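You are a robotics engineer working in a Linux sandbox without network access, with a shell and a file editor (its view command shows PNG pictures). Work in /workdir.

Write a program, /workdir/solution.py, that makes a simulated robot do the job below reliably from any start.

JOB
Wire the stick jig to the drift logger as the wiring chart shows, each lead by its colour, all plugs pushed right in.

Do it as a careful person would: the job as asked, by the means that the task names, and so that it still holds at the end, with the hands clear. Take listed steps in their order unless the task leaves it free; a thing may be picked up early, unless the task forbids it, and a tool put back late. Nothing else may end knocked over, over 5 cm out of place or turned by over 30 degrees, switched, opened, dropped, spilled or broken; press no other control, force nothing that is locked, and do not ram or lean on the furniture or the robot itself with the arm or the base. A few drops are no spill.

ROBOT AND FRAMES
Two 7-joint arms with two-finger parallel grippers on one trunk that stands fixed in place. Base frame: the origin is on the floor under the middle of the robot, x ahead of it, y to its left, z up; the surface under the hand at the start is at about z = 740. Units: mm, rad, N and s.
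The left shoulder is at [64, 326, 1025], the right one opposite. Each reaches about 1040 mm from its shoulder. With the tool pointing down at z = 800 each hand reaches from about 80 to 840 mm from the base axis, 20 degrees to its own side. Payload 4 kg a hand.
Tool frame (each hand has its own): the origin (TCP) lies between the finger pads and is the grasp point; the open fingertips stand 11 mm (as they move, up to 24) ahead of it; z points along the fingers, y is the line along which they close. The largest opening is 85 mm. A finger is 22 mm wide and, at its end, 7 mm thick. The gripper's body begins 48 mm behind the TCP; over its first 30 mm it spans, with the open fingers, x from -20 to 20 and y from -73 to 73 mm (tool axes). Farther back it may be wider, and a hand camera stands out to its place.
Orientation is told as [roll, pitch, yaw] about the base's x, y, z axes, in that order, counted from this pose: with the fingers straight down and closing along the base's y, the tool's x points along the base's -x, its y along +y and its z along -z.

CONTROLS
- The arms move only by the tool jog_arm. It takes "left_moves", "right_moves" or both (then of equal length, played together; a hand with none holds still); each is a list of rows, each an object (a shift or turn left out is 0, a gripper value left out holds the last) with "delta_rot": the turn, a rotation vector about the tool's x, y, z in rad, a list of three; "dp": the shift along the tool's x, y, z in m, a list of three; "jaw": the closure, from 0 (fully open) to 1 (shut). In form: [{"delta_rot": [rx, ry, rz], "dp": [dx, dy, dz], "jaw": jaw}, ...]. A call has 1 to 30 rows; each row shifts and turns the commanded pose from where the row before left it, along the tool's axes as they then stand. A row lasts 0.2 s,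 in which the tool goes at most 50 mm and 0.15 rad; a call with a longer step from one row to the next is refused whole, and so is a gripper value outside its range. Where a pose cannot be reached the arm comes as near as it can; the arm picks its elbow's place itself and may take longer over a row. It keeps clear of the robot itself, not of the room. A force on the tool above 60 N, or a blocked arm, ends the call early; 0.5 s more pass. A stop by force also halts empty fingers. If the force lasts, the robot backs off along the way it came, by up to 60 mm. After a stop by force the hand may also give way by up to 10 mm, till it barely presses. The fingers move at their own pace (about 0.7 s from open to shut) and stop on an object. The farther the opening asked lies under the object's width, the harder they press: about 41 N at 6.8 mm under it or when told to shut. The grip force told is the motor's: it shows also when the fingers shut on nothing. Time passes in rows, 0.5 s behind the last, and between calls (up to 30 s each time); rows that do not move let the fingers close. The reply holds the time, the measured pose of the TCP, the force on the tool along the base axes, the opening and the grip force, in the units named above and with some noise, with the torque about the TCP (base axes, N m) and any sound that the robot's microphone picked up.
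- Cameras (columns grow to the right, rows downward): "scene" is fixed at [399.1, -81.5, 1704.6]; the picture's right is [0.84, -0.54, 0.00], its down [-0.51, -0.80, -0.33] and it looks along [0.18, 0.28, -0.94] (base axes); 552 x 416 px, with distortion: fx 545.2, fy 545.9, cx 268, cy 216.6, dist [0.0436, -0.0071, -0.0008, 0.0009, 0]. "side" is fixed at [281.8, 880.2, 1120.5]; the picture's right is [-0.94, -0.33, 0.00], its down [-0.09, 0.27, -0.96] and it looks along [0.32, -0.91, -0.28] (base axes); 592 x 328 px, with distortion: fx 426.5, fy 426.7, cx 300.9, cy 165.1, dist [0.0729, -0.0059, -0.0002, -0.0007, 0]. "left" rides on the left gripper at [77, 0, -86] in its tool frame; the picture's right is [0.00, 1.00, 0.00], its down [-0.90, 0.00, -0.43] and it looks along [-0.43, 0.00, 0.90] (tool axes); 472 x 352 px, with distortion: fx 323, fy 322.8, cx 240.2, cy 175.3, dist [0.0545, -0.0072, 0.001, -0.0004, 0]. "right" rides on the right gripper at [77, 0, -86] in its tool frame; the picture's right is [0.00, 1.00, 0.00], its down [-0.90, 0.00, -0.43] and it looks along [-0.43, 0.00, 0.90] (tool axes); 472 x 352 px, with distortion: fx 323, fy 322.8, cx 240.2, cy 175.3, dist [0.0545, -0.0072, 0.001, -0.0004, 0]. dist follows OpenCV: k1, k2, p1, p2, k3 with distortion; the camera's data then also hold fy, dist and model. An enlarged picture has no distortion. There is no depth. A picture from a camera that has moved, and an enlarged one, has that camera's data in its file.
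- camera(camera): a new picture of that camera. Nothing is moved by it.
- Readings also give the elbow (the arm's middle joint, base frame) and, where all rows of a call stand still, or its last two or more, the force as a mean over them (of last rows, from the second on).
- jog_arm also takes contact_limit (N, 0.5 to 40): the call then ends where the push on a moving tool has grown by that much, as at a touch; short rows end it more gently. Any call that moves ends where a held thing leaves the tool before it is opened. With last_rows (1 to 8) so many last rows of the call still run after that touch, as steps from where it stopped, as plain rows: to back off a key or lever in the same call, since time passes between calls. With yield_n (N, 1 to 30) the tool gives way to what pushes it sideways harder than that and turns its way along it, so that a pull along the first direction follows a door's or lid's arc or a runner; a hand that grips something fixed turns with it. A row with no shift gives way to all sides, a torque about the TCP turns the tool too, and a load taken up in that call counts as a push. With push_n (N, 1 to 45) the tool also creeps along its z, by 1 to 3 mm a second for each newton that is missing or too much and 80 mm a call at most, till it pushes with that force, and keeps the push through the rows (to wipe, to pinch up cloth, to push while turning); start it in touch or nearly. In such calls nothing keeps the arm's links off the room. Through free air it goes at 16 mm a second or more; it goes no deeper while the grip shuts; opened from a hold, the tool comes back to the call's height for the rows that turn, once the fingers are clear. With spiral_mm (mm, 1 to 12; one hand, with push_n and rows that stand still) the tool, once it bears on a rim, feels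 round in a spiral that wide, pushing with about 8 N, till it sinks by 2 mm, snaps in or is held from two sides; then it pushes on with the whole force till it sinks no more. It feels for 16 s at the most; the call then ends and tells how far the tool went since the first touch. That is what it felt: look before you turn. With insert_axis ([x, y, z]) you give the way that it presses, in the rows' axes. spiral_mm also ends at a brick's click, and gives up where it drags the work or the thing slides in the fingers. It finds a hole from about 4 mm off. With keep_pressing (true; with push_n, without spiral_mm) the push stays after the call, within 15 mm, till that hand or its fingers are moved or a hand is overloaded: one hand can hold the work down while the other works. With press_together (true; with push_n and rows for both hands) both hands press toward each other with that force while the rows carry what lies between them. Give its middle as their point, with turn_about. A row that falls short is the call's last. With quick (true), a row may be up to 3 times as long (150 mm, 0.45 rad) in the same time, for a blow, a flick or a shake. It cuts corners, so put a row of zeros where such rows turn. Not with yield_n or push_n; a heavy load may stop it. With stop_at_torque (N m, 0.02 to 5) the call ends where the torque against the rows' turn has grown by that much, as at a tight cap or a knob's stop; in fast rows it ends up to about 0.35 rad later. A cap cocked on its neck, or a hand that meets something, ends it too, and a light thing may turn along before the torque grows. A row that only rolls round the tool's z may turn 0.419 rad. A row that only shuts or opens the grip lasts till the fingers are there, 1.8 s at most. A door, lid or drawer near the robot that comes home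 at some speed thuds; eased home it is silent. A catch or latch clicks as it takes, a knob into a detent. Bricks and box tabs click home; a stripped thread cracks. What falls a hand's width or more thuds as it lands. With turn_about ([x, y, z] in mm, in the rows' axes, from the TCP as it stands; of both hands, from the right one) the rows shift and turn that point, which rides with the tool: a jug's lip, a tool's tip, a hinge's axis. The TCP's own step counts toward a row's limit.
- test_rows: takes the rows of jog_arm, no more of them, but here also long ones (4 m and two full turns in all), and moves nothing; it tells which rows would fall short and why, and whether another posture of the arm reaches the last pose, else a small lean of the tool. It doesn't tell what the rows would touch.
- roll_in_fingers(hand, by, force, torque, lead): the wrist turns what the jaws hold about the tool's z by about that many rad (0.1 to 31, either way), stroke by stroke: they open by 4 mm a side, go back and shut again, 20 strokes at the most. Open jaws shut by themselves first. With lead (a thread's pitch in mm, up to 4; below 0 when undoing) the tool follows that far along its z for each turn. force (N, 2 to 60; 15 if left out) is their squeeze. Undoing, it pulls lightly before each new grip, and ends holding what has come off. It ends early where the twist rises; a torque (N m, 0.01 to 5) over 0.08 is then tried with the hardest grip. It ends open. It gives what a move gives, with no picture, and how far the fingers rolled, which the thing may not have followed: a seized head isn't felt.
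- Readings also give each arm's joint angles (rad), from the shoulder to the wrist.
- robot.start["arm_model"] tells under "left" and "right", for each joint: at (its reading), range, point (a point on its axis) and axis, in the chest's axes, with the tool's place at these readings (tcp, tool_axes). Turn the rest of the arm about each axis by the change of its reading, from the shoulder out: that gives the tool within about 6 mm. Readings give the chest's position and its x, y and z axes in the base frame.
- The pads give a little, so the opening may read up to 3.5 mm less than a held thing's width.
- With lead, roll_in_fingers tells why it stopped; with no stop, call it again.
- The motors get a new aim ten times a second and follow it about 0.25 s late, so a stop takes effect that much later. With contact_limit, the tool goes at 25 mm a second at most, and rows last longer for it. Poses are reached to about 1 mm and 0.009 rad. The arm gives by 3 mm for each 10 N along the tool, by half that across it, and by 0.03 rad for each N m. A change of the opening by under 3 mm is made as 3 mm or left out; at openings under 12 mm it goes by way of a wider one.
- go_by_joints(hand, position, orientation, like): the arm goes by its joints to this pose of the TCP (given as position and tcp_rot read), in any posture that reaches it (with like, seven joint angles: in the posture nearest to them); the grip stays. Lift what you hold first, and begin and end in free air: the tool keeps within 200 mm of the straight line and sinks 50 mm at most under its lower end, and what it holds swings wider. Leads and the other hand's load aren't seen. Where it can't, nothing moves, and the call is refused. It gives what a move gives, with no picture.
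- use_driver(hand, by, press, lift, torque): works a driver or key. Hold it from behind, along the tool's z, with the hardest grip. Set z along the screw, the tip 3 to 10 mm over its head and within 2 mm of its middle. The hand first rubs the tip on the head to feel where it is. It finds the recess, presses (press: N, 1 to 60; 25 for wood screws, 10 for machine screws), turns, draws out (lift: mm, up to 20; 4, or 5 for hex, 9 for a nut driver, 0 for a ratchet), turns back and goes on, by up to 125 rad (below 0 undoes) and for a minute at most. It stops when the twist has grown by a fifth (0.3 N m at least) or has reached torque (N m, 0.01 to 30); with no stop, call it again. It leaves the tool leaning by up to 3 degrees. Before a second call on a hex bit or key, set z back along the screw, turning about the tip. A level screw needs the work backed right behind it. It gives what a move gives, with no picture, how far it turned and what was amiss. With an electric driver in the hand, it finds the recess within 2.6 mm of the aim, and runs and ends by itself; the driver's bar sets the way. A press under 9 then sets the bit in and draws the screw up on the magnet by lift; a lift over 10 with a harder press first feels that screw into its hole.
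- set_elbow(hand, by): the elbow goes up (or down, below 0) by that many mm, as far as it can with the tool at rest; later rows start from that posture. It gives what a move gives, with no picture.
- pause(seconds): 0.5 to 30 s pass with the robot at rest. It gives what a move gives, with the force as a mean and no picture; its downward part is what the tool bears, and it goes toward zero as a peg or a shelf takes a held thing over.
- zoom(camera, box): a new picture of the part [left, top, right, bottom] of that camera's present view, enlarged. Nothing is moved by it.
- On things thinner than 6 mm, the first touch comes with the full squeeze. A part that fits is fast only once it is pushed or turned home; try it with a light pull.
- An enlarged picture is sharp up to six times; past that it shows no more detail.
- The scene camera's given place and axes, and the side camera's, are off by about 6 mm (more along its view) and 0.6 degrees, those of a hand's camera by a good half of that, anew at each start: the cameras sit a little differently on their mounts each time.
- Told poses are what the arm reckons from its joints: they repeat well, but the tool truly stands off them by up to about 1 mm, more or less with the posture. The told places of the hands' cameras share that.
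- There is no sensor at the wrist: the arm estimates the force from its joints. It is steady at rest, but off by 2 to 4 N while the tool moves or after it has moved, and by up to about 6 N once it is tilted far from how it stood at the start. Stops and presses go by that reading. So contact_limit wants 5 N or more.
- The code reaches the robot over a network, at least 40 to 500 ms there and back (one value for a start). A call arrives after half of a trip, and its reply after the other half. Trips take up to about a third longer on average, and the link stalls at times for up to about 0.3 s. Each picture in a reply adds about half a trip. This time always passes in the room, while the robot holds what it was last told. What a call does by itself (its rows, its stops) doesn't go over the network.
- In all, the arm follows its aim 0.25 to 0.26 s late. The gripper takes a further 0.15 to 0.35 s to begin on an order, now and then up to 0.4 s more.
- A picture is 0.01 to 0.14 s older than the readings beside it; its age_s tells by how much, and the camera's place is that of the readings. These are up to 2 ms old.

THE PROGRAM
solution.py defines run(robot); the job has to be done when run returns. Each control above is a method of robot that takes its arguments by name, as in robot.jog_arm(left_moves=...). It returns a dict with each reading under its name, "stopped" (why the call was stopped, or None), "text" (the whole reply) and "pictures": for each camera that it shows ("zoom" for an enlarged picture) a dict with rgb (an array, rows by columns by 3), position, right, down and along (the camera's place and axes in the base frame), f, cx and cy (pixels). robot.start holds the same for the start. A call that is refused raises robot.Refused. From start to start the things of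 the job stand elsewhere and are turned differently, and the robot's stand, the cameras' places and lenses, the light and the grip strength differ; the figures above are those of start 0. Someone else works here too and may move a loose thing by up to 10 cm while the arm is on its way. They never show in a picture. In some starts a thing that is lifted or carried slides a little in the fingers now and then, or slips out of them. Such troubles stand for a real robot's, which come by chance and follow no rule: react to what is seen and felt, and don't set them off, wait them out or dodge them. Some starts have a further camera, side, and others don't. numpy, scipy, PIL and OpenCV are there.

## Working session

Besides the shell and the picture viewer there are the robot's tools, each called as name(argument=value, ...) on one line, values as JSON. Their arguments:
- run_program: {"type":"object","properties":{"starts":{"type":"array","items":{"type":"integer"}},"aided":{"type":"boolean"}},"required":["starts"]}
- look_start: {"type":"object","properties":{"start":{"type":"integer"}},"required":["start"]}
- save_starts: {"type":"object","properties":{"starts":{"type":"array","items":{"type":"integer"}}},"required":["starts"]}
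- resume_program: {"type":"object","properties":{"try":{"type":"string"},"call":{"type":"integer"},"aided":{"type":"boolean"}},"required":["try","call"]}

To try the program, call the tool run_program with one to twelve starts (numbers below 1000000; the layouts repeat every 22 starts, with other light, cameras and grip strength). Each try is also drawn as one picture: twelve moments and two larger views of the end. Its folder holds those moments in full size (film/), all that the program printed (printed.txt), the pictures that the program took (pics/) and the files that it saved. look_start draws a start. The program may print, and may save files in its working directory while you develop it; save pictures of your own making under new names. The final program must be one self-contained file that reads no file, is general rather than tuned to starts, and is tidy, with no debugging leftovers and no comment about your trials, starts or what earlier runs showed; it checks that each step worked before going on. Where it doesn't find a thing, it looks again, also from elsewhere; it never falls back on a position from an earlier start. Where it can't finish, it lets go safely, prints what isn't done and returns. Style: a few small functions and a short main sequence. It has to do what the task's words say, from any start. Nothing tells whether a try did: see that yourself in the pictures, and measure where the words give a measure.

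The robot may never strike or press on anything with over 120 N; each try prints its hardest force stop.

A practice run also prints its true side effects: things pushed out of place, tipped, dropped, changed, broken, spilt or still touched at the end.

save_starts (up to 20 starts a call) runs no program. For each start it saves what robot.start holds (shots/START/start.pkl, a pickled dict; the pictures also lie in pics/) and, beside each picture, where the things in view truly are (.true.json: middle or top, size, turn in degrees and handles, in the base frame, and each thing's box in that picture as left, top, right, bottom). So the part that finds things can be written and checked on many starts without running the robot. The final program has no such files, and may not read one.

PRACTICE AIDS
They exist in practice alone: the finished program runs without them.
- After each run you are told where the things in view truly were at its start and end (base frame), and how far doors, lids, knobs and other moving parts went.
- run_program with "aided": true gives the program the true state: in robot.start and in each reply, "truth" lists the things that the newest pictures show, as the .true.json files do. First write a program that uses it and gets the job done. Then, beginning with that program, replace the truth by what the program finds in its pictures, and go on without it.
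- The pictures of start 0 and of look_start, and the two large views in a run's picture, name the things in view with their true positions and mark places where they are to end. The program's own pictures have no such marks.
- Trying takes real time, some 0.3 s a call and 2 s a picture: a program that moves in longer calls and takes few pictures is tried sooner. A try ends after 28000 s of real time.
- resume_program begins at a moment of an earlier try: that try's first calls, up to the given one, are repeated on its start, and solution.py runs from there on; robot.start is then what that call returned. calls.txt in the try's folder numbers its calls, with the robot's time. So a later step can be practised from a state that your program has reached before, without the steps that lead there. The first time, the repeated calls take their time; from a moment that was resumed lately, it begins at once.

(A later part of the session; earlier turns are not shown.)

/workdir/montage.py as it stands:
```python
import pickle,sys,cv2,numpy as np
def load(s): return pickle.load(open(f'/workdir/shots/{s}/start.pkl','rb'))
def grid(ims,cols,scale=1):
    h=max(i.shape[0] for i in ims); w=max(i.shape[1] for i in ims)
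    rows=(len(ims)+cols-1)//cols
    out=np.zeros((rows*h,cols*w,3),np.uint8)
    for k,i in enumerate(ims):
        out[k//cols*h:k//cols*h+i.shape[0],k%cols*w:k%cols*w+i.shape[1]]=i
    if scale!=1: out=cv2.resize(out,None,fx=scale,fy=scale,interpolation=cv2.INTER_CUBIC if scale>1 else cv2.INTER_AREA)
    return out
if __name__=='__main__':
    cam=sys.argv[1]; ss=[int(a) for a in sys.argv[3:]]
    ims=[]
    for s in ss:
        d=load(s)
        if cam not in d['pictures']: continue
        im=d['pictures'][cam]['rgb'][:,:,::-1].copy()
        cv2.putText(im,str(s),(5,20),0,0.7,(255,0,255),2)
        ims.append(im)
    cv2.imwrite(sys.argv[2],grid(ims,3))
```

View /workdir/tmp/s0.png

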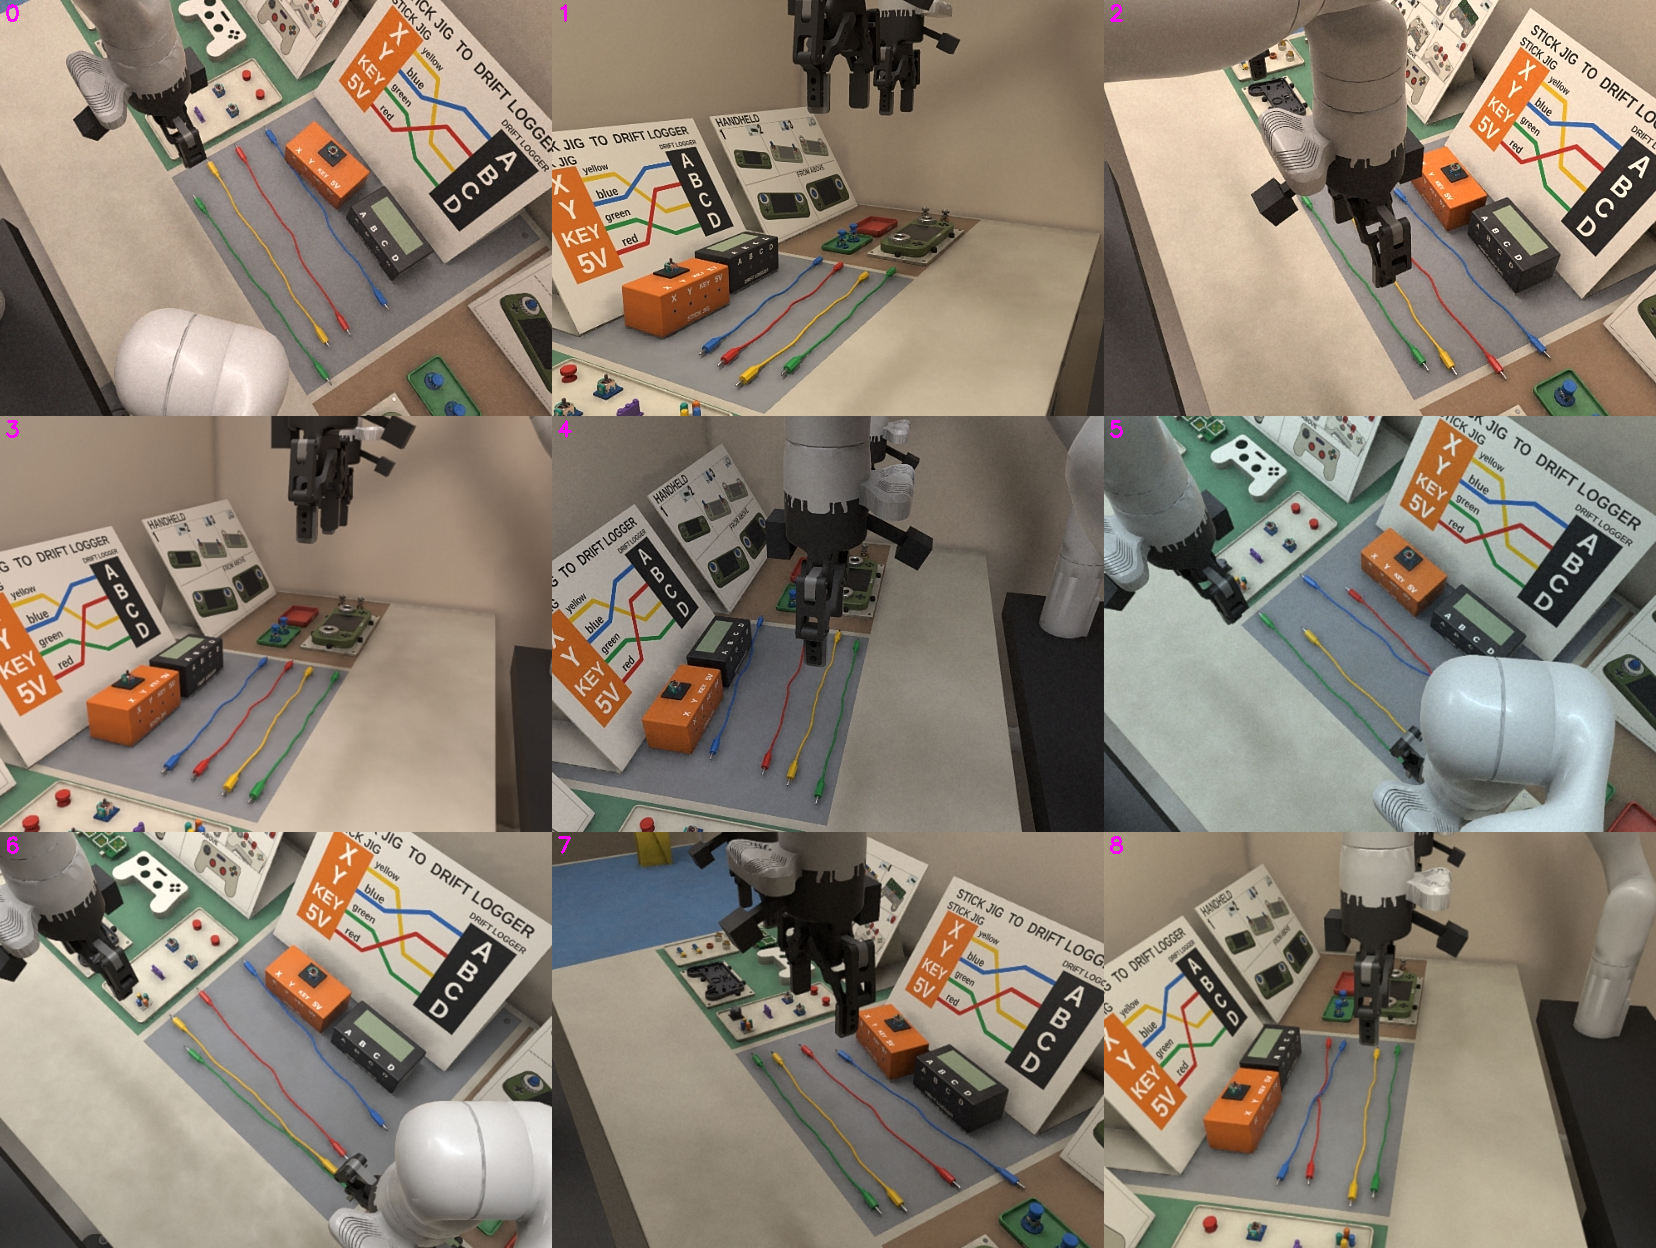

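View /workdir/tmp/s1.png

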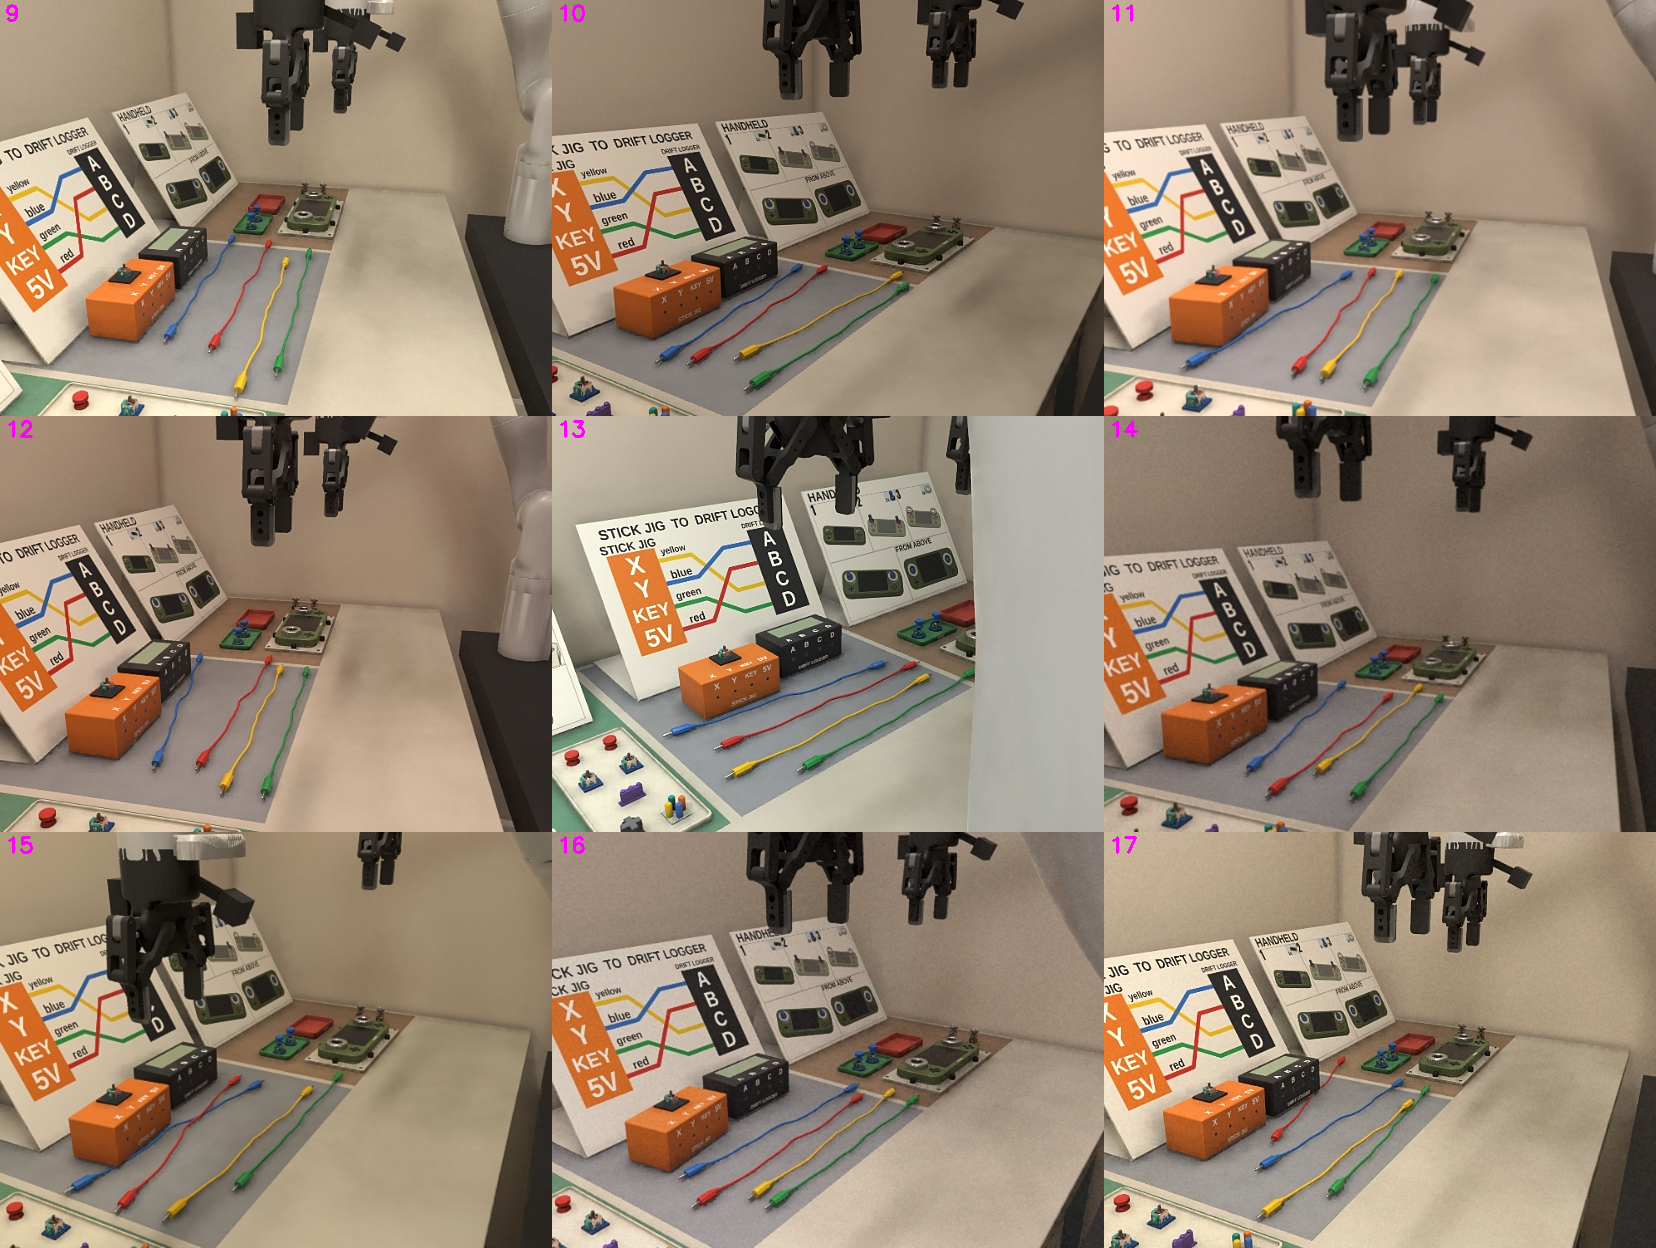

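View /workdir/tmp/s2.png

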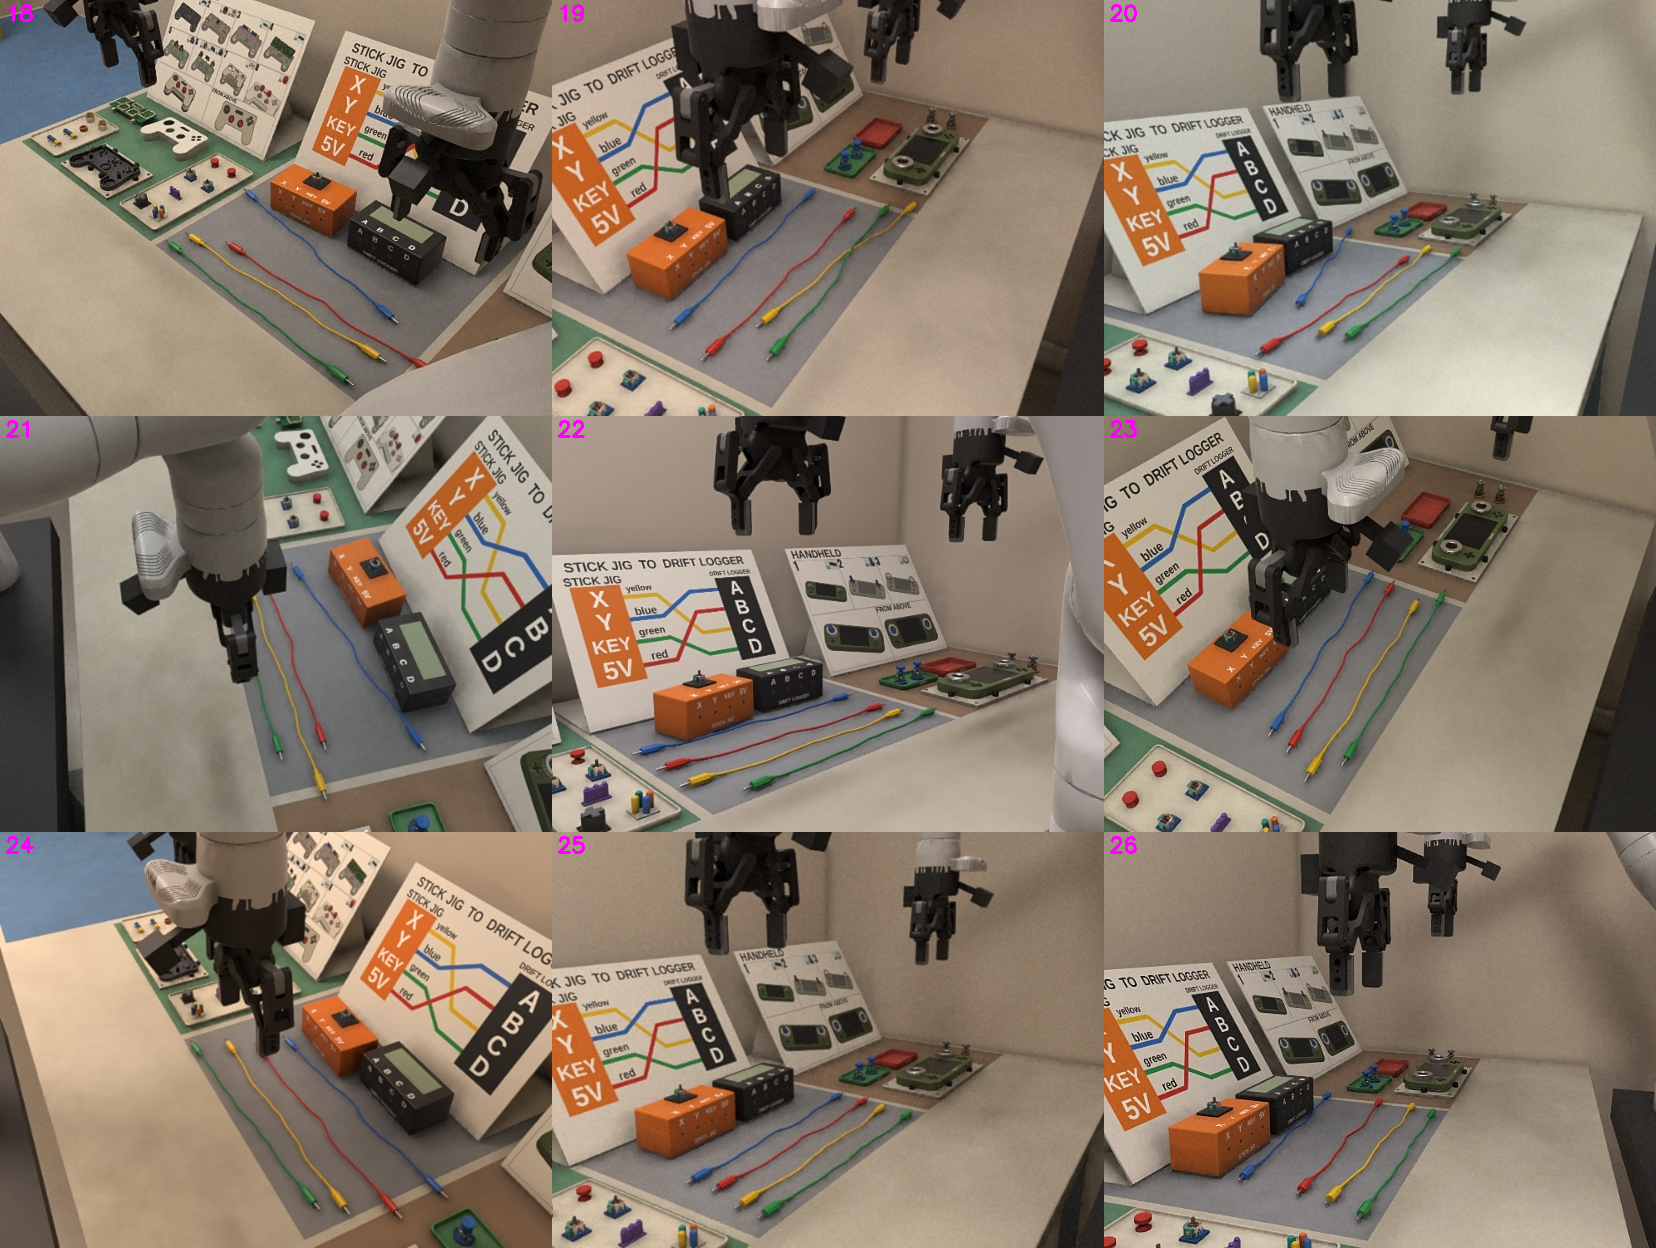

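```bash
cd /workdir; cat > truth.py <<'EOF'
import json,glob,pickle
def things(s):
    out={}
    for f in glob.glob(f'/workdir/shots/{s}/pics/*.true.json'):
        for t in json.load(open(f))['things']:
            out[(t['name'],tuple(t['centre']))]=t
    return list(out.values())
if __name__=='__main__':
  names=set()
  for s in range(40):
    T=things(s); d=pickle.load(open(f'shots/{s}/start.pkl','rb'))
    names|={t['name'] for t in T}
    print(s,d['left_position'],d['left_tcp_rot'],d['right_position'],d['right_tcp_rot'],d['chest position'],list(d['pictures']))
    if s<24:
      for c in 'blue red yellow green'.split():
        print('    ',c,[(t['centre'],t['yaw'],t['tilt']) for t in T if t['name']==c+' plug'])
      print('    ',[(t['name'],t['centre'],t['yaw']) for t in T if t['name'] in('lock ring','button pad')])
  print(names)
EOF
python3 truth.py; python3 montage.py left tmp/l0.png 0 1 2 3 4 5 6 7 8 15 17 20;python3 montage.py right tmp/r0.png 0 1 2 3 4 5 6 7 8 15 17 20
```

```text
0 [473.0, 266.1, 1078.8] [0.0, 0.0, -0.003] [373.9, -41.9, 1041.4] [0.0, 0.0, 0.0] [0.2, 0.0, 1024.8] ['scene', 'right', 'left', 'side']
     blue [([673.0, 343.0, 746.0], 179.0, 90), ([666.0, -36.0, 746.0], 179.0, 90)]
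     red [([603.0, 343.0, 746.0], 177.0, 90), ([584.0, -36.0, 746.0], 177.0, 90)]
     yellow [([541.0, 345.0, 746.0], -180.0, 90), ([542.0, -34.0, 746.0], -180.0, 90)]
     green [([484.0, 294.0, 746.0], -176.0, 90), ([508.0, -84.0, 746.0], -176.0, 90)]
     [('lock ring', [542.0, -221.0, 773.0], -90.0), ('button pad', [517.0, 427.0, 755.0], -90.0)]
1 [423.0, 180.4, 1070.7] [0.0, 0.0, 0.0] [507.7, -193.9, 1041.0] [0.0, 0.0, 0.0] [-0.0, -0.1, 1024.6] ['scene', 'right', 'left', 'side']
     blue [([610.0, 186.0, 746.0], -173.0, 90), ([656.0, -190.0, 746.0], -173.0, 90)]
     red [([570.0, 197.0, 746.0], -175.0, 90), ([606.0, -180.0, 746.0], -175.0, 90)]
     yellow [([521.0, 223.0, 746.0], -177.0, 90), ([543.0, -155.0, 746.0], -177.0, 90)]
     green [([488.0, 177.0, 746.0], -177.0, 90), ([509.0, -201.0, 746.0], -177.0, 90)]
     [('lock ring', [542.0, -321.0, 773.0], -90.0)]
2 [420.5, 186.6, 1067.5] [0.0, 0.0, 0.002] [411.3, -205.6, 1078.4] [0.002, -0.002, 0.0] [-0.1, 0.1, 1024.7] ['scene', 'right', 'left', 'side']
     blue [([639.0, 114.0, 746.0], -175.0, 90), ([675.0, -263.0, 746.0], -175.0, 90)]
     red [([579.0, 117.0, 746.0], -177.0, 90), ([598.0, -261.0, 746.0], -177.0, 90)]
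     yellow [([535.0, 156.0, 746.0], -179.0, 90), ([538.0, -223.0, 746.0], -179.0, 90)]
     green [([475.0, 179.0, 746.0], -176.0, 90), ([503.0, -199.0, 746.0], -176.0, 90)]
     [('button pad', [517.0, 277.0, 755.0], -90.0), ('lock ring', [542.0, -371.0, 773.0], -90.0)]
3 [432.4, 156.4, 1079.5] [0.0, 0.0, 0.002] [505.7, -198.8, 1025.1] [0.0, 0.0, 0.0] [-0.1, 0.1, 1024.8] ['scene', 'right', 'left', 'side']
     blue [([622.0, 209.0, 746.0], -178.0, 90), ([636.0, -170.0, 746.0], -178.0, 90)]
     red [([577.0, 206.0, 746.0], -179.0, 90), ([581.0, -173.0, 746.0], -179.0, 90)]
     yellow [([524.0, 221.0, 746.0], -178.0, 90), ([535.0, -158.0, 746.0], -178.0, 90)]
     green [([486.0, 223.0, 746.0], 179.0, 90), ([482.0, -156.0, 746.0], 179.0, 90)]
     [('lock ring', [542.0, -321.0, 773.0], -90.0)]
4 [470.1, 273.2, 1070.8] [-0.002, -0.002, 0.0] [498.2, -215.0, 1007.1] [-0.002, -0.002, 0.002] [0.0, -0.1, 1024.9] ['scene', 'right', 'left', 'side']
     blue [([669.0, 171.0, 746.0], -174.0, 90), ([710.0, -206.0, 746.0], -174.0, 90)]
     red [([579.0, 184.0, 746.0], -177.0, 90), ([598.0, -195.0, 746.0], -177.0, 90)]
     yellow [([535.0, 195.0, 746.0], 179.0, 90), ([531.0, -184.0, 746.0], 179.0, 90)]
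     green [([486.0, 219.0, 746.0], -180.0, 90), ([487.0, -160.0, 746.0], -180.0, 90)]
     [('lock ring', [542.0, -321.0, 773.0], -90.0)]
5 [410.0, 207.0, 1089.6] [-0.002, 0.0, 0.0] [435.1, -148.0, 1047.1] [0.0, 0.0, 0.0] [-0.1, -0.1, 1024.8] ['scene', 'right', 'left', 'side']
     blue [([612.0, 296.0, 746.0], -175.0, 90), ([639.0, -81.0, 746.0], -179.0, 90)]
     red [([650.0, 216.0, 746.0], -179.0, 90), ([611.0, -159.0, 746.0], -179.0, 90)]
     yellow [([537.0, 213.0, 746.0], 178.0, 90), ([522.0, -166.0, 746.0], 178.0, 90)]
     green [([502.0, 294.0, 746.0], 178.0, 90), ([488.0, -85.0, 746.0], 178.0, 90)]
     [('lock ring', [542.0, -271.0, 773.0], -90.0), ('button pad', [517.0, 377.0, 755.0], -90.0)]
6 [433.5, 153.5, 1105.3] [0.0, 0.0, 0.002] [463.9, -282.9, 1032.0] [0.0, 0.0, 0.0] [-0.0, -0.1, 1024.8] ['scene', 'right', 'left', 'side']
     blue [([709.0, 191.0, 746.0], 171.0, 91), ([649.0, -183.0, 746.0], 171.0, 90)]
     red [([605.0, 206.0, 746.0], 174.0, 90), ([563.0, -171.0, 746.0], 174.0, 90)]
     yellow [([533.0, 199.0, 746.0], 180.0, 90), ([531.0, -179.0, 746.0], 180.0, 90)]
     green [([511.0, 133.0, 746.0], -178.0, 90), ([527.0, -246.0, 746.0], -178.0, 90)]
     [('lock ring', [542.0, -371.0, 773.0], -90.0)]
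7 [514.5, 176.0, 1035.6] [0.0, -0.002, -0.002] [420.3, -187.8, 1089.8] [0.0, -0.004, 0.004] [0.1, -0.1, 1024.8] ['scene', 'right', 'left', 'side']
     blue [([638.0, 105.0, 746.0], -172.0, 90), ([692.0, -271.0, 746.0], -172.0, 90)]
     red [([584.0, 154.0, 746.0], -176.0, 90), ([614.0, -224.0, 746.0], -176.0, 90)]
     yellow [([526.0, 160.0, 746.0], 180.0, 90), ([524.0, -219.0, 746.0], 180.0, 90)]
     green [([491.0, 175.0, 746.0], -180.0, 90), ([491.0, -204.0, 746.0], -180.0, 90)]
     [('button pad', [517.0, 277.0, 755.0], -90.0)]
8 [495.7, 222.5, 1033.9] [0.0, 0.002, 0.0] [495.0, -225.0, 1026.8] [0.0, -0.002, 0.0] [-0.2, -0.1, 1024.8] ['scene', 'right', 'left', 'side']
     blue [([637.0, 221.0, 746.0], 177.0, 90), ([618.0, -157.0, 746.0], 177.0, 90)]
     red [([596.0, 212.0, 746.0], -171.0, 90), ([652.0, -163.0, 746.0], -172.0, 90)]
     yellow [([523.0, 241.0, 746.0], -177.0, 90), ([542.0, -137.0, 746.0], -177.0, 90)]
     green [([493.0, 221.0, 746.0], -179.0, 90), ([499.0, -158.0, 746.0], -179.0, 90)]
     [('lock ring', [542.0, -321.0, 773.0], -90.0), ('button pad', [517.0, 327.0, 755.0], -90.0)]
9 [482.0, 251.2, 1062.5] [0.0, -0.002, 0.0] [450.1, -94.1, 1048.6] [0.002, -0.002, 0.0] [-0.1, -0.1, 1024.7] ['scene', 'right', 'left', 'side']
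     blue [([662.0, 211.0, 746.0], -177.0, 90), ([680.0, -168.0, 746.0], -177.0, 90)]
     red [([590.0, 221.0, 746.0], -179.0, 90), ([596.0, -157.0, 746.0], -179.0, 90)]
     yellow [([529.0, 303.0, 746.0], -178.0, 90), ([544.0, -76.0, 746.0], -178.0, 90)]
     green [([490.0, 252.0, 746.0], -178.0, 90), ([506.0, -127.0, 746.0], -178.0, 90)]
     [('button pad', [517.0, 377.0, 755.0], -90.0), ('lock ring', [542.0, -271.0, 773.0], -90.0)]
10 [428.9, 163.1, 1084.6] [0.0, 0.0, -0.003] [416.7, -194.7, 1089.7] [0.001, -0.004, -0.003] [0.3, 0.0, 1024.8] ['scene', 'right', 'left', 'side']
     blue [([631.0, 211.0, 746.0], -171.0, 90), ([688.0, -164.0, 746.0], -171.0, 90)]
     red [([593.0, 194.0, 746.0], -172.0, 90), ([643.0, -182.0, 746.0], -172.0, 90)]
     yellow [([547.0, 153.0, 746.0], 174.0, 90), ([510.0, -224.0, 746.0], 174.0, 90)]
     green [([490.0, 200.0, 746.0], 178.0, 90), ([476.0, -178.0, 746.0], 178.0, 90)]
     [('lock ring', [542.0, -321.0, 773.0], -90.0), ('button pad', [517.0, 327.0, 755.0], -90.0)]
11 [471.0, 270.6, 1035.2] [0.0, 0.0, 0.0] [509.6, -189.2, 1026.3] [0.0, 0.0, 0.0] [0.1, -0.1, 1024.9] ['scene', 'right', 'left', 'side']
     blue [([699.0, 243.0, 746.0], 170.0, 92), ([635.0, -131.0, 746.0], 170.0, 90)]
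     red [([572.0, 218.0, 746.0], -176.0, 90), ([596.0, -160.0, 746.0], -176.0, 90)]
     yellow [([536.0, 217.0, 746.0], -179.0, 90), ([545.0, -161.0, 746.0], -179.0, 90)]
     green [([481.0, 221.0, 746.0], 180.0, 90), ([479.0, -158.0, 746.0], 180.0, 90)]
     [('lock ring', [542.0, -321.0, 773.0], -90.0), ('button pad', [517.0, 327.0, 755.0], -90.0)]
12 [466.8, 278.4, 1071.2] [-0.002, -0.001, 0.0] [445.2, -115.9, 1055.2] [0.0, 0.0, 0.0] [0.1, 0.0, 1024.8] ['scene', 'right', 'left', 'side']
     blue [([636.0, 232.0, 746.0], -169.0, 90), ([709.0, -140.0, 746.0], -169.0, 90)]
     red [([576.0, 220.0, 746.0], 179.0, 90), ([568.0, -159.0, 746.0], 179.0, 90)]
     yellow [([529.0, 263.0, 746.0], -179.0, 90), ([536.0, -116.0, 746.0], -179.0, 90)]
     green [([477.0, 260.0, 746.0], -179.0, 90), ([485.0, -119.0, 746.0], -179.0, 90)]
     [('lock ring', [542.0, -271.0, 773.0], -90.0), ('button pad', [517.0, 377.0, 755.0], -90.0)]
13 [415.0, 197.9, 1102.7] [0.0, 0.0, 0.0] [440.2, -133.1, 1089.7] [0.0, 0.0, 0.002] [0.1, 0.1, 1024.8] ['scene', 'right', 'left', 'side']
     blue [([673.0, 238.0, 746.0], 172.0, 90), ([621.0, -137.0, 746.0], 172.0, 90)]
     red [([597.0, 202.0, 746.0], 178.0, 90), ([580.0, -177.0, 746.0], 178.0, 90)]
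     yellow [([534.0, 225.0, 746.0], -180.0, 90), ([534.0, -154.0, 746.0], -180.0, 90)]
     green [([482.0, 147.0, 746.0], -179.0, 90), ([491.0, -232.0, 746.0], -179.0, 90)]
     [('lock ring', [542.0, -321.0, 773.0], -90.0), ('button pad', [517.0, 327.0, 755.0], -90.0)]
14 [478.2, 373.1, 1090.1] [0.002, -0.002, 0.0] [448.9, -98.6, 1084.6] [0.0, 0.0, 0.002] [-0.1, -0.2, 1025.0] ['scene', 'right', 'left', 'side']
     blue [([641.0, 281.0, 746.0], -173.0, 90), ([687.0, -95.0, 746.0], -173.0, 90)]
     red [([580.0, 324.0, 746.0], 179.0, 90), ([575.0, -55.0, 746.0], 179.0, 90)]
     yellow [([554.0, 253.0, 746.0], 178.0, 90), ([540.0, -125.0, 746.0], 178.0, 90)]
     green [([485.0, 297.0, 746.0], -180.0, 90), ([487.0, -82.0, 746.0], -180.0, 90)]
     [('button pad', [517.0, 427.0, 755.0], -90.0), ('lock ring', [542.0, -221.0, 773.0], -90.0)]
15 [533.8, 329.4, 1008.5] [0.002, -0.002, 0.0] [446.9, -107.5, 1101.9] [0.0, 0.0, 0.0] [-0.2, -0.1, 1024.7] ['scene', 'right', 'left', 'side']
     blue [([681.0, 347.0, 746.0], 171.0, 90), ([622.0, -26.0, 746.0], 169.0, 90)]
     red [([605.0, 348.0, 746.0], -171.0, 90), ([666.0, -25.0, 746.0], -180.0, 90)]
     yellow [([540.0, 335.0, 746.0], 178.0, 90), ([529.0, -44.0, 746.0], 178.0, 90)]
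     green [([497.0, 247.0, 746.0], -179.0, 90), ([503.0, -132.0, 746.0], -179.0, 90)]
     [('button pad', [517.0, 427.0, 755.0], -90.0)]
16 [416.5, 194.6, 1110.7] [0.0, -0.002, 0.0] [493.8, -227.7, 1069.1] [0.0, -0.002, 0.0] [-0.0, -0.0, 1024.7] ['scene', 'right', 'left', 'side']
     blue [([637.0, 178.0, 746.0], 176.0, 90), ([614.0, -200.0, 746.0], 176.0, 90)]
     red [([574.0, 212.0, 746.0], -179.0, 90), ([580.0, -166.0, 746.0], -179.0, 90)]
     yellow [([529.0, 159.0, 746.0], -178.0, 90), ([544.0, -220.0, 746.0], -178.0, 90)]
     green [([497.0, 161.0, 746.0], 180.0, 90), ([495.0, -218.0, 746.0], 180.0, 90)]
     [('lock ring', [542.0, -321.0, 773.0], -90.0)]
17 [407.8, 212.2, 1086.7] [0.0, 0.0, 0.0] [446.2, -111.9, 1033.7] [0.0, 0.0, 0.0] [0.0, -0.2, 1024.7] ['scene', 'right', 'left', 'side']
     blue [([614.0, 208.0, 746.0], 175.0, 90), ([582.0, -170.0, 746.0], 175.0, 90)]
     red [([654.0, 132.0, 746.0], -165.0, 90), ([749.0, -235.0, 746.0], -166.0, 90)]
     yellow [([541.0, 298.0, 746.0], 177.0, 90), ([522.0, -81.0, 746.0], 177.0, 90)]
     green [([494.0, 219.0, 746.0], -176.0, 90), ([521.0, -159.0, 746.0], -176.0, 90)]
     [('lock ring', [542.0, -271.0, 773.0], -90.0), ('button pad', [517.0, 377.0, 755.0], -90.0)]
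18 [471.7, 270.5, 1073.3] [0.0, 0.0, 0.002] [493.7, -227.1, 1055.5] [0.0, -0.002, 0.0] [0.0, 0.2, 1024.8] ['scene', 'right', 'left', 'side']
     blue [([684.0, 252.0, 746.0], 170.0, 90), ([618.0, -121.0, 746.0], 170.0, 90)]
     red [([556.0, 159.0, 746.0], -177.0, 90), ([573.0, -220.0, 746.0], -177.0, 90)]
     yellow [([521.0, 228.0, 746.0], -177.0, 90), ([541.0, -150.0, 746.0], -177.0, 90)]
     green [([482.0, 238.0, 746.0], 179.0, 90), ([479.0, -141.0, 746.0], 180.0, 90)]
     [('lock ring', [542.0, -321.0, 773.0], -90.0), ('button pad', [517.0, 327.0, 755.0], -90.0)]
19 [472.6, 269.1, 1082.9] [0.0, 0.0, 0.002] [518.5, -162.3, 1027.4] [0.0, 0.0, 0.002] [0.1, 0.2, 1024.8] ['scene', 'right', 'left', 'side']
     blue [([660.0, 211.0, 746.0], -179.0, 90), ([668.0, -167.0, 746.0], -179.0, 90)]
     red [([584.0, 234.0, 746.0], 178.0, 90), ([569.0, -145.0, 746.0], 178.0, 90)]
     yellow [([552.0, 148.0, 746.0], 171.0, 90), ([480.0, -223.0, 746.0], 169.0, 90)]
     green [([509.0, 191.0, 746.0], 180.0, 90), ([520.0, -187.0, 746.0], 178.0, 90)]
     [('lock ring', [542.0, -321.0, 773.0], -90.0), ('button pad', [517.0, 327.0, 755.0], -90.0)]
20 [489.9, 235.0, 1066.6] [0.0, -0.002, 0.0] [486.9, -242.0, 1049.4] [0.0, -0.002, 0.0] [0.0, -0.0, 1024.7] ['scene', 'right', 'left', 'side']
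     blue [([616.0, 107.0, 746.0], -161.0, 90), ([743.0, -250.0, 746.0], -161.0, 90)]
     red [([568.0, 245.0, 746.0], 178.0, 90), ([556.0, -133.0, 746.0], 178.0, 90)]
     yellow [([530.0, 172.0, 746.0], -178.0, 90), ([543.0, -207.0, 746.0], -178.0, 90)]
     green [([492.0, 165.0, 746.0], 179.0, 90), ([486.0, -214.0, 746.0], 179.0, 90)]
     [('lock ring', [542.0, -321.0, 773.0], -90.0), ('button pad', [517.0, 327.0, 755.0], -90.0)]
21 [491.2, 231.7, 1052.8] [0.002, 0.002, 0.002] [442.8, -124.7, 1055.7] [0.0, 0.0, 0.002] [0.0, -0.2, 1024.7] ['scene', 'right', 'left', 'side']
     blue [([615.0, 204.0, 746.0], -166.0, 90), ([706.0, -164.0, 746.0], -166.0, 90)]
     red [([554.0, 251.0, 746.0], -178.0, 90), ([564.0, -128.0, 746.0], -179.0, 90)]
     yellow [([521.0, 177.0, 746.0], -177.0, 90), ([542.0, -201.0, 746.0], -177.0, 90)]
     green [([482.0, 250.0, 746.0], -178.0, 90), ([495.0, -128.0, 746.0], -178.0, 90)]
     [('button pad', [517.0, 327.0, 755.0], -90.0)]
22 [470.6, 271.9, 1056.5] [0.0, 0.0, -0.002] [449.0, -99.5, 1043.1] [0.0, 0.0, 0.0] [0.2, 0.1, 1024.8] ['scene', 'right', 'left', 'side']
     blue [([673.0, 343.0, 746.0], 179.0, 90), ([666.0, -36.0, 746.0], 179.0, 90)]
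     red [([604.0, 342.0, 746.0], 177.0, 90), ([584.0, -36.0, 746.0], 177.0, 90)]
     yellow [([542.0, 344.0, 746.0], -180.0, 90), ([541.0, -35.0, 746.0], 180.0, 90)]
     green [([484.0, 294.0, 746.0], -176.0, 90), ([508.0, -85.0, 746.0], -176.0, 90)]
     [('lock ring', [542.0, -221.0, 773.0], -90.0), ('button pad', [517.0, 427.0, 755.0], -90.0)]
23 [490.9, 233.0, 1064.4] [0.0, 0.0, 0.0] [426.5, -172.4, 1086.1] [0.0, 0.0, 0.0] [-0.2, 0.0, 1024.8] ['scene', 'right', 'left', 'side']
     blue [([610.0, 186.0, 746.0], -173.0, 90), ([656.0, -190.0, 746.0], -173.0, 90)]
     red [([570.0, 197.0, 746.0], -175.0, 90), ([606.0, -180.0, 746.0], -175.0, 90)]
     yellow [([521.0, 223.0, 746.0], -177.0, 90), ([543.0, -155.0, 746.0], -177.0, 90)]
     green [([488.0, 177.0, 746.0], -177.0, 90), ([509.0, -201.0, 746.0], -177.0, 90)]
     [('button pad', [517.0, 327.0, 755.0], -90.0)]
24 [511.3, 183.0, 1031.9] [0.001, 0.0, -0.001] [422.8, -181.3, 1085.5] [0.0, -0.002, 0.0] [0.0, 0.1, 1024.8] ['scene', 'right', 'left', 'side']
25 [483.2, 247.9, 1071.9] [0.0, 0.0, 0.0] [485.2, -245.1, 1016.0] [0.0, -0.002, 0.0] [-0.0, -0.1, 1024.9] ['scene', 'right', 'left', 'side']
26 [480.2, 253.5, 1014.0] [0.0, 0.002, 0.002] [491.1, -232.7, 1068.0] [0.0, 0.0, 0.0] [-0.2, 0.0, 1024.8] ['scene', 'right', 'left', 'side']
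27 [483.5, 248.8, 1038.9] [0.0, 0.0, 0.002] [522.3, -147.6, 1013.6] [0.002, 0.002, 0.001] [-0.1, 0.0, 1024.9] ['scene', 'right', 'left', 'side']
28 [434.2, 152.6, 1089.6] [0.002, 0.0, 0.0] [421.4, -184.4, 1066.6] [0.0, -0.002, -0.002] [-0.1, 0.1, 1024.6] ['scene', 'right', 'left', 'side']
29 [510.6, 187.4, 1036.2] [0.0, 0.0, 0.002] [492.0, -231.5, 1030.3] [0.002, -0.002, 0.0] [0.1, -0.0, 1024.7] ['scene', 'right', 'left', 'side']
30 [510.7, 185.6, 1031.3] [0.0, 0.0, 0.002] [486.9, -241.0, 1018.4] [0.0, -0.002, 0.002] [-0.0, 0.2, 1024.7] ['scene', 'right', 'left', 'side']
31 [420.4, 186.7, 1068.9] [0.0, 0.0, 0.0] [528.7, -127.3, 1012.1] [0.0, -0.004, 0.004] [0.1, 0.0, 1024.7] ['scene', 'right', 'left', 'side']
32 [414.8, 198.7, 1101.9] [-0.002, -0.002, 0.003] [439.1, -133.5, 1044.6] [0.0, 0.001, 0.002] [0.0, -0.0, 1025.0] ['scene', 'right', 'left', 'side']
33 [406.7, 214.1, 1106.3] [0.002, 0.0, 0.0] [516.2, -169.6, 1038.1] [0.0, 0.0, 0.0] [-0.0, -0.0, 1024.8] ['scene', 'right', 'left', 'side']
34 [457.0, 295.1, 1057.9] [0.0, 0.0, 0.0] [447.4, -108.8, 1045.1] [0.0, 0.002, -0.004] [0.2, 0.1, 1024.7] ['scene', 'right', 'left', 'side']
35 [397.1, 230.9, 1104.1] [0.002, 0.002, -0.002] [436.3, -145.3, 1102.9] [0.0, 0.0, 0.0] [0.1, 0.1, 1024.7] ['scene', 'right', 'left', 'side']
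36 [474.7, 395.1, 1059.2] [0.0, 0.0, 0.002] [450.5, -91.3, 1113.6] [0.0, 0.0, 0.002] [-0.2, 0.0, 1024.8] ['scene', 'right', 'left', 'side']
37 [394.6, 236.1, 1110.1] [0.0, -0.002, 0.0] [439.6, -135.1, 1084.8] [0.0, 0.0, 0.0] [0.2, 0.2, 1024.9] ['scene', 'right', 'left', 'side']
38 [489.5, 235.7, 1048.3] [-0.002, -0.001, -0.002] [427.7, -169.7, 1099.0] [0.0, 0.002, 0.0] [-0.0, -0.1, 1024.7] ['scene', 'right', 'left', 'side']
39 [470.3, 273.3, 1071.1] [0.0, 0.0, 0.0] [514.4, -175.4, 1045.4] [0.0, 0.0, 0.0] [-0.0, 0.0, 1024.7] ['scene', 'right', 'left', 'side']
{'keys tray', 'blue lead', 'menu key strip', 'direction pad', 'button pad', 'new stick', 'yellow lead', 'lock ring', 'blue plug', 'green plug', 'red plug', 'yellow plug', 'plug-in stick module', 'red lead', 'handheld', 'green tray', 'green lead'}
```

View /workdir/tmp/l0.png

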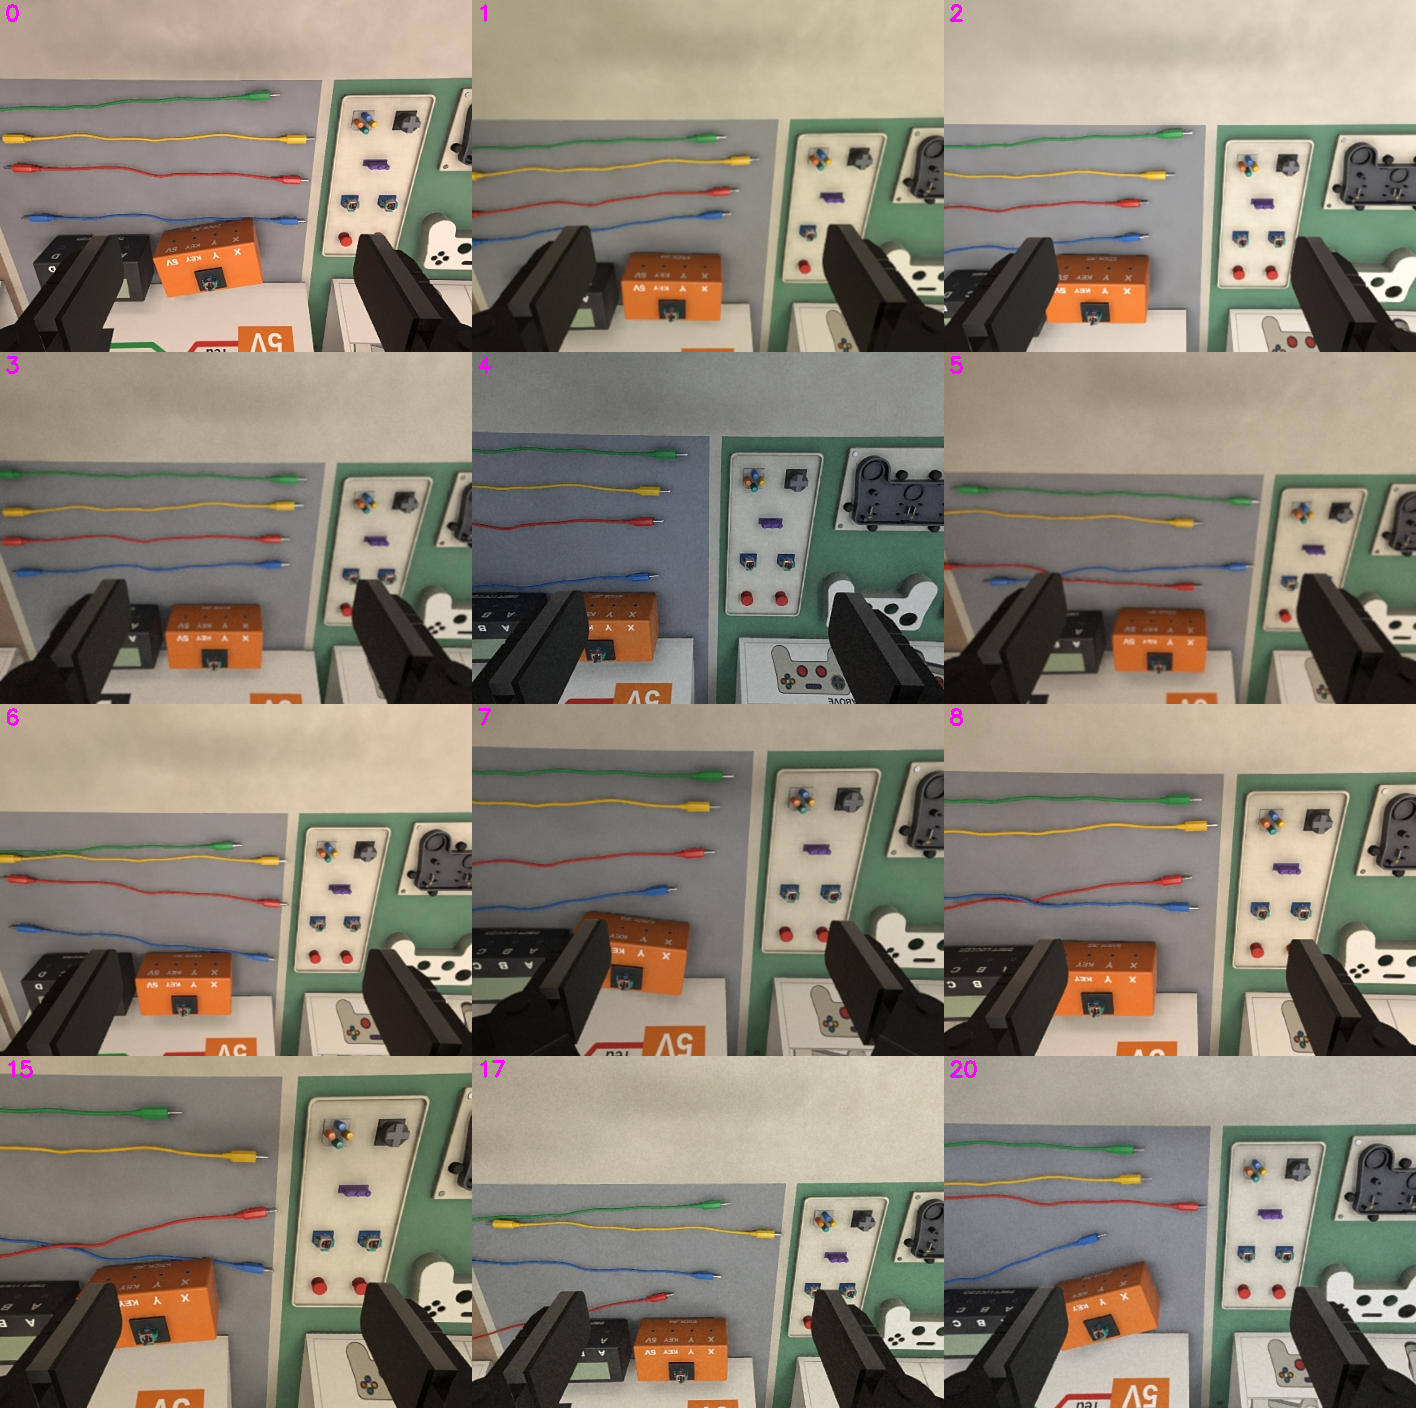

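```bash
cd /workdir; cat > base.py <<'EOF'
import numpy as np, cv2, pickle
from scipy.spatial.transform import Rotation as Rot
R0=np.diag([-1.,1,-1])
def rot(roll=0,pitch=0,yaw=0): return Rot.from_euler('xyz',[roll,pitch,yaw]).as_matrix()@R0
class Bot:
    def __init__(s,robot):
        s.r=robot; s.last=robot.start; s.log=[]
    def pose(s,h): return np.array(s.last[h+'_position'],float), rot(*s.last[h+'_tcp_rot'])
    def call(s,name,**k):
        rep=getattr(s.r,name)(**k)
        if 'left_position' in rep: s.last=rep
        s.log.append((name,{a:b for a,b in k.items() if 'moves' not in a},dict(rep)))
        return rep
    def rows(s,p0,Ra,p1,Rb,step=40,turn=0.13,jaw=None,n=None):
        rv=Rot.from_matrix(Ra.T@Rb).as_rotvec()
        n=n or max(1,int(np.ceil(max(np.linalg.norm(p1-p0)/step,np.linalg.norm(rv)/turn))))
        out=[];R=Ra
        for i in range(n):
            row={'dp':(R.T@(p1-p0)/n/1000).tolist(),'delta_rot':(rv/n).tolist()}
            if jaw is not None: row['jaw']=jaw
            out.append(row); R=R@Rot.from_rotvec(rv/n).as_matrix()
        return out
    def move(s,h,p,R=None,step=40,jaw=None,**k):
        p0,Ra=s.pose(h); R=Ra if R is None else R
        rows=s.rows(p0,Ra,np.array(p,float),R,step,jaw=jaw)
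        for i in range(0,len(rows),30):
            rep=s.call('jog_arm',**{h+'_moves':rows[i:i+30]},**k)
            if rep['stopped']: break
        print('move',h,np.round(p,1),'->',rep[h+'_position'],rep[h+'_tcp_rot'],'F',rep[h+'_force'],'open',rep[h+'_opening'],rep[h+'_finger_force'],'t',rep['t'],rep['stopped'],list(rep.get('pictures',{})))
        return rep
    def save(s,name='log.pkl'):
        pickle.dump(s.log,open(name,'wb'))
EOF
cat > main_explore.py <<'EOF'
def run(robot):
    b=Bot(robot)
    r=b.move('right',[400,-300,1040],rot())
    print(r['text'])
    r=b.move('left',[560,150,1000],rot(0,-0.3,0))
    r=b.call('camera',camera='left'); print(r['text'], list(r))
    r=b.call('zoom',camera='left',box=[120,90,356,266]); print(r['text'], list(r), {k:v for k,v in r['pictures']['zoom'].items() if k!='rgb'}, r['pictures']['zoom']['rgb'].shape)
    for y in (230,80):
        r=b.move('left',[640,y,850],rot(0,-0.4,0))
        r=b.call('camera',camera='left')
        r=b.call('zoom',camera='left',box=[120,60,356,236])
    r=b.move('left',[560,200,820],rot(0,-0.6,0))
    r=b.call('camera',camera='left')
    r=b.call('zoom',camera='left',box=[120,60,356,236])
    r=b.move('left',[540,345,900],rot(0,0,1.57))
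    r=b.move('left',[540,345,820],rot(0,0,1.57))
    r=b.call('camera',camera='left')
    r=b.call('zoom',camera='left',box=[180,40,300,130])
    r=b.call('zoom',camera='side',box=[160,180,300,300])
    for j in (0.5,0.7,0.8,0.86,1.0):
        r=b.move('left',[540,345,820],rot(0,0,1.57),jaw=j)
        r=b.call('zoom',camera='side',box=[200,130,320,300])
    r=b.call('camera',camera='left')
    b.save()
EOF
cat base.py main_explore.py > solution.py
```

```text
(no output)
```

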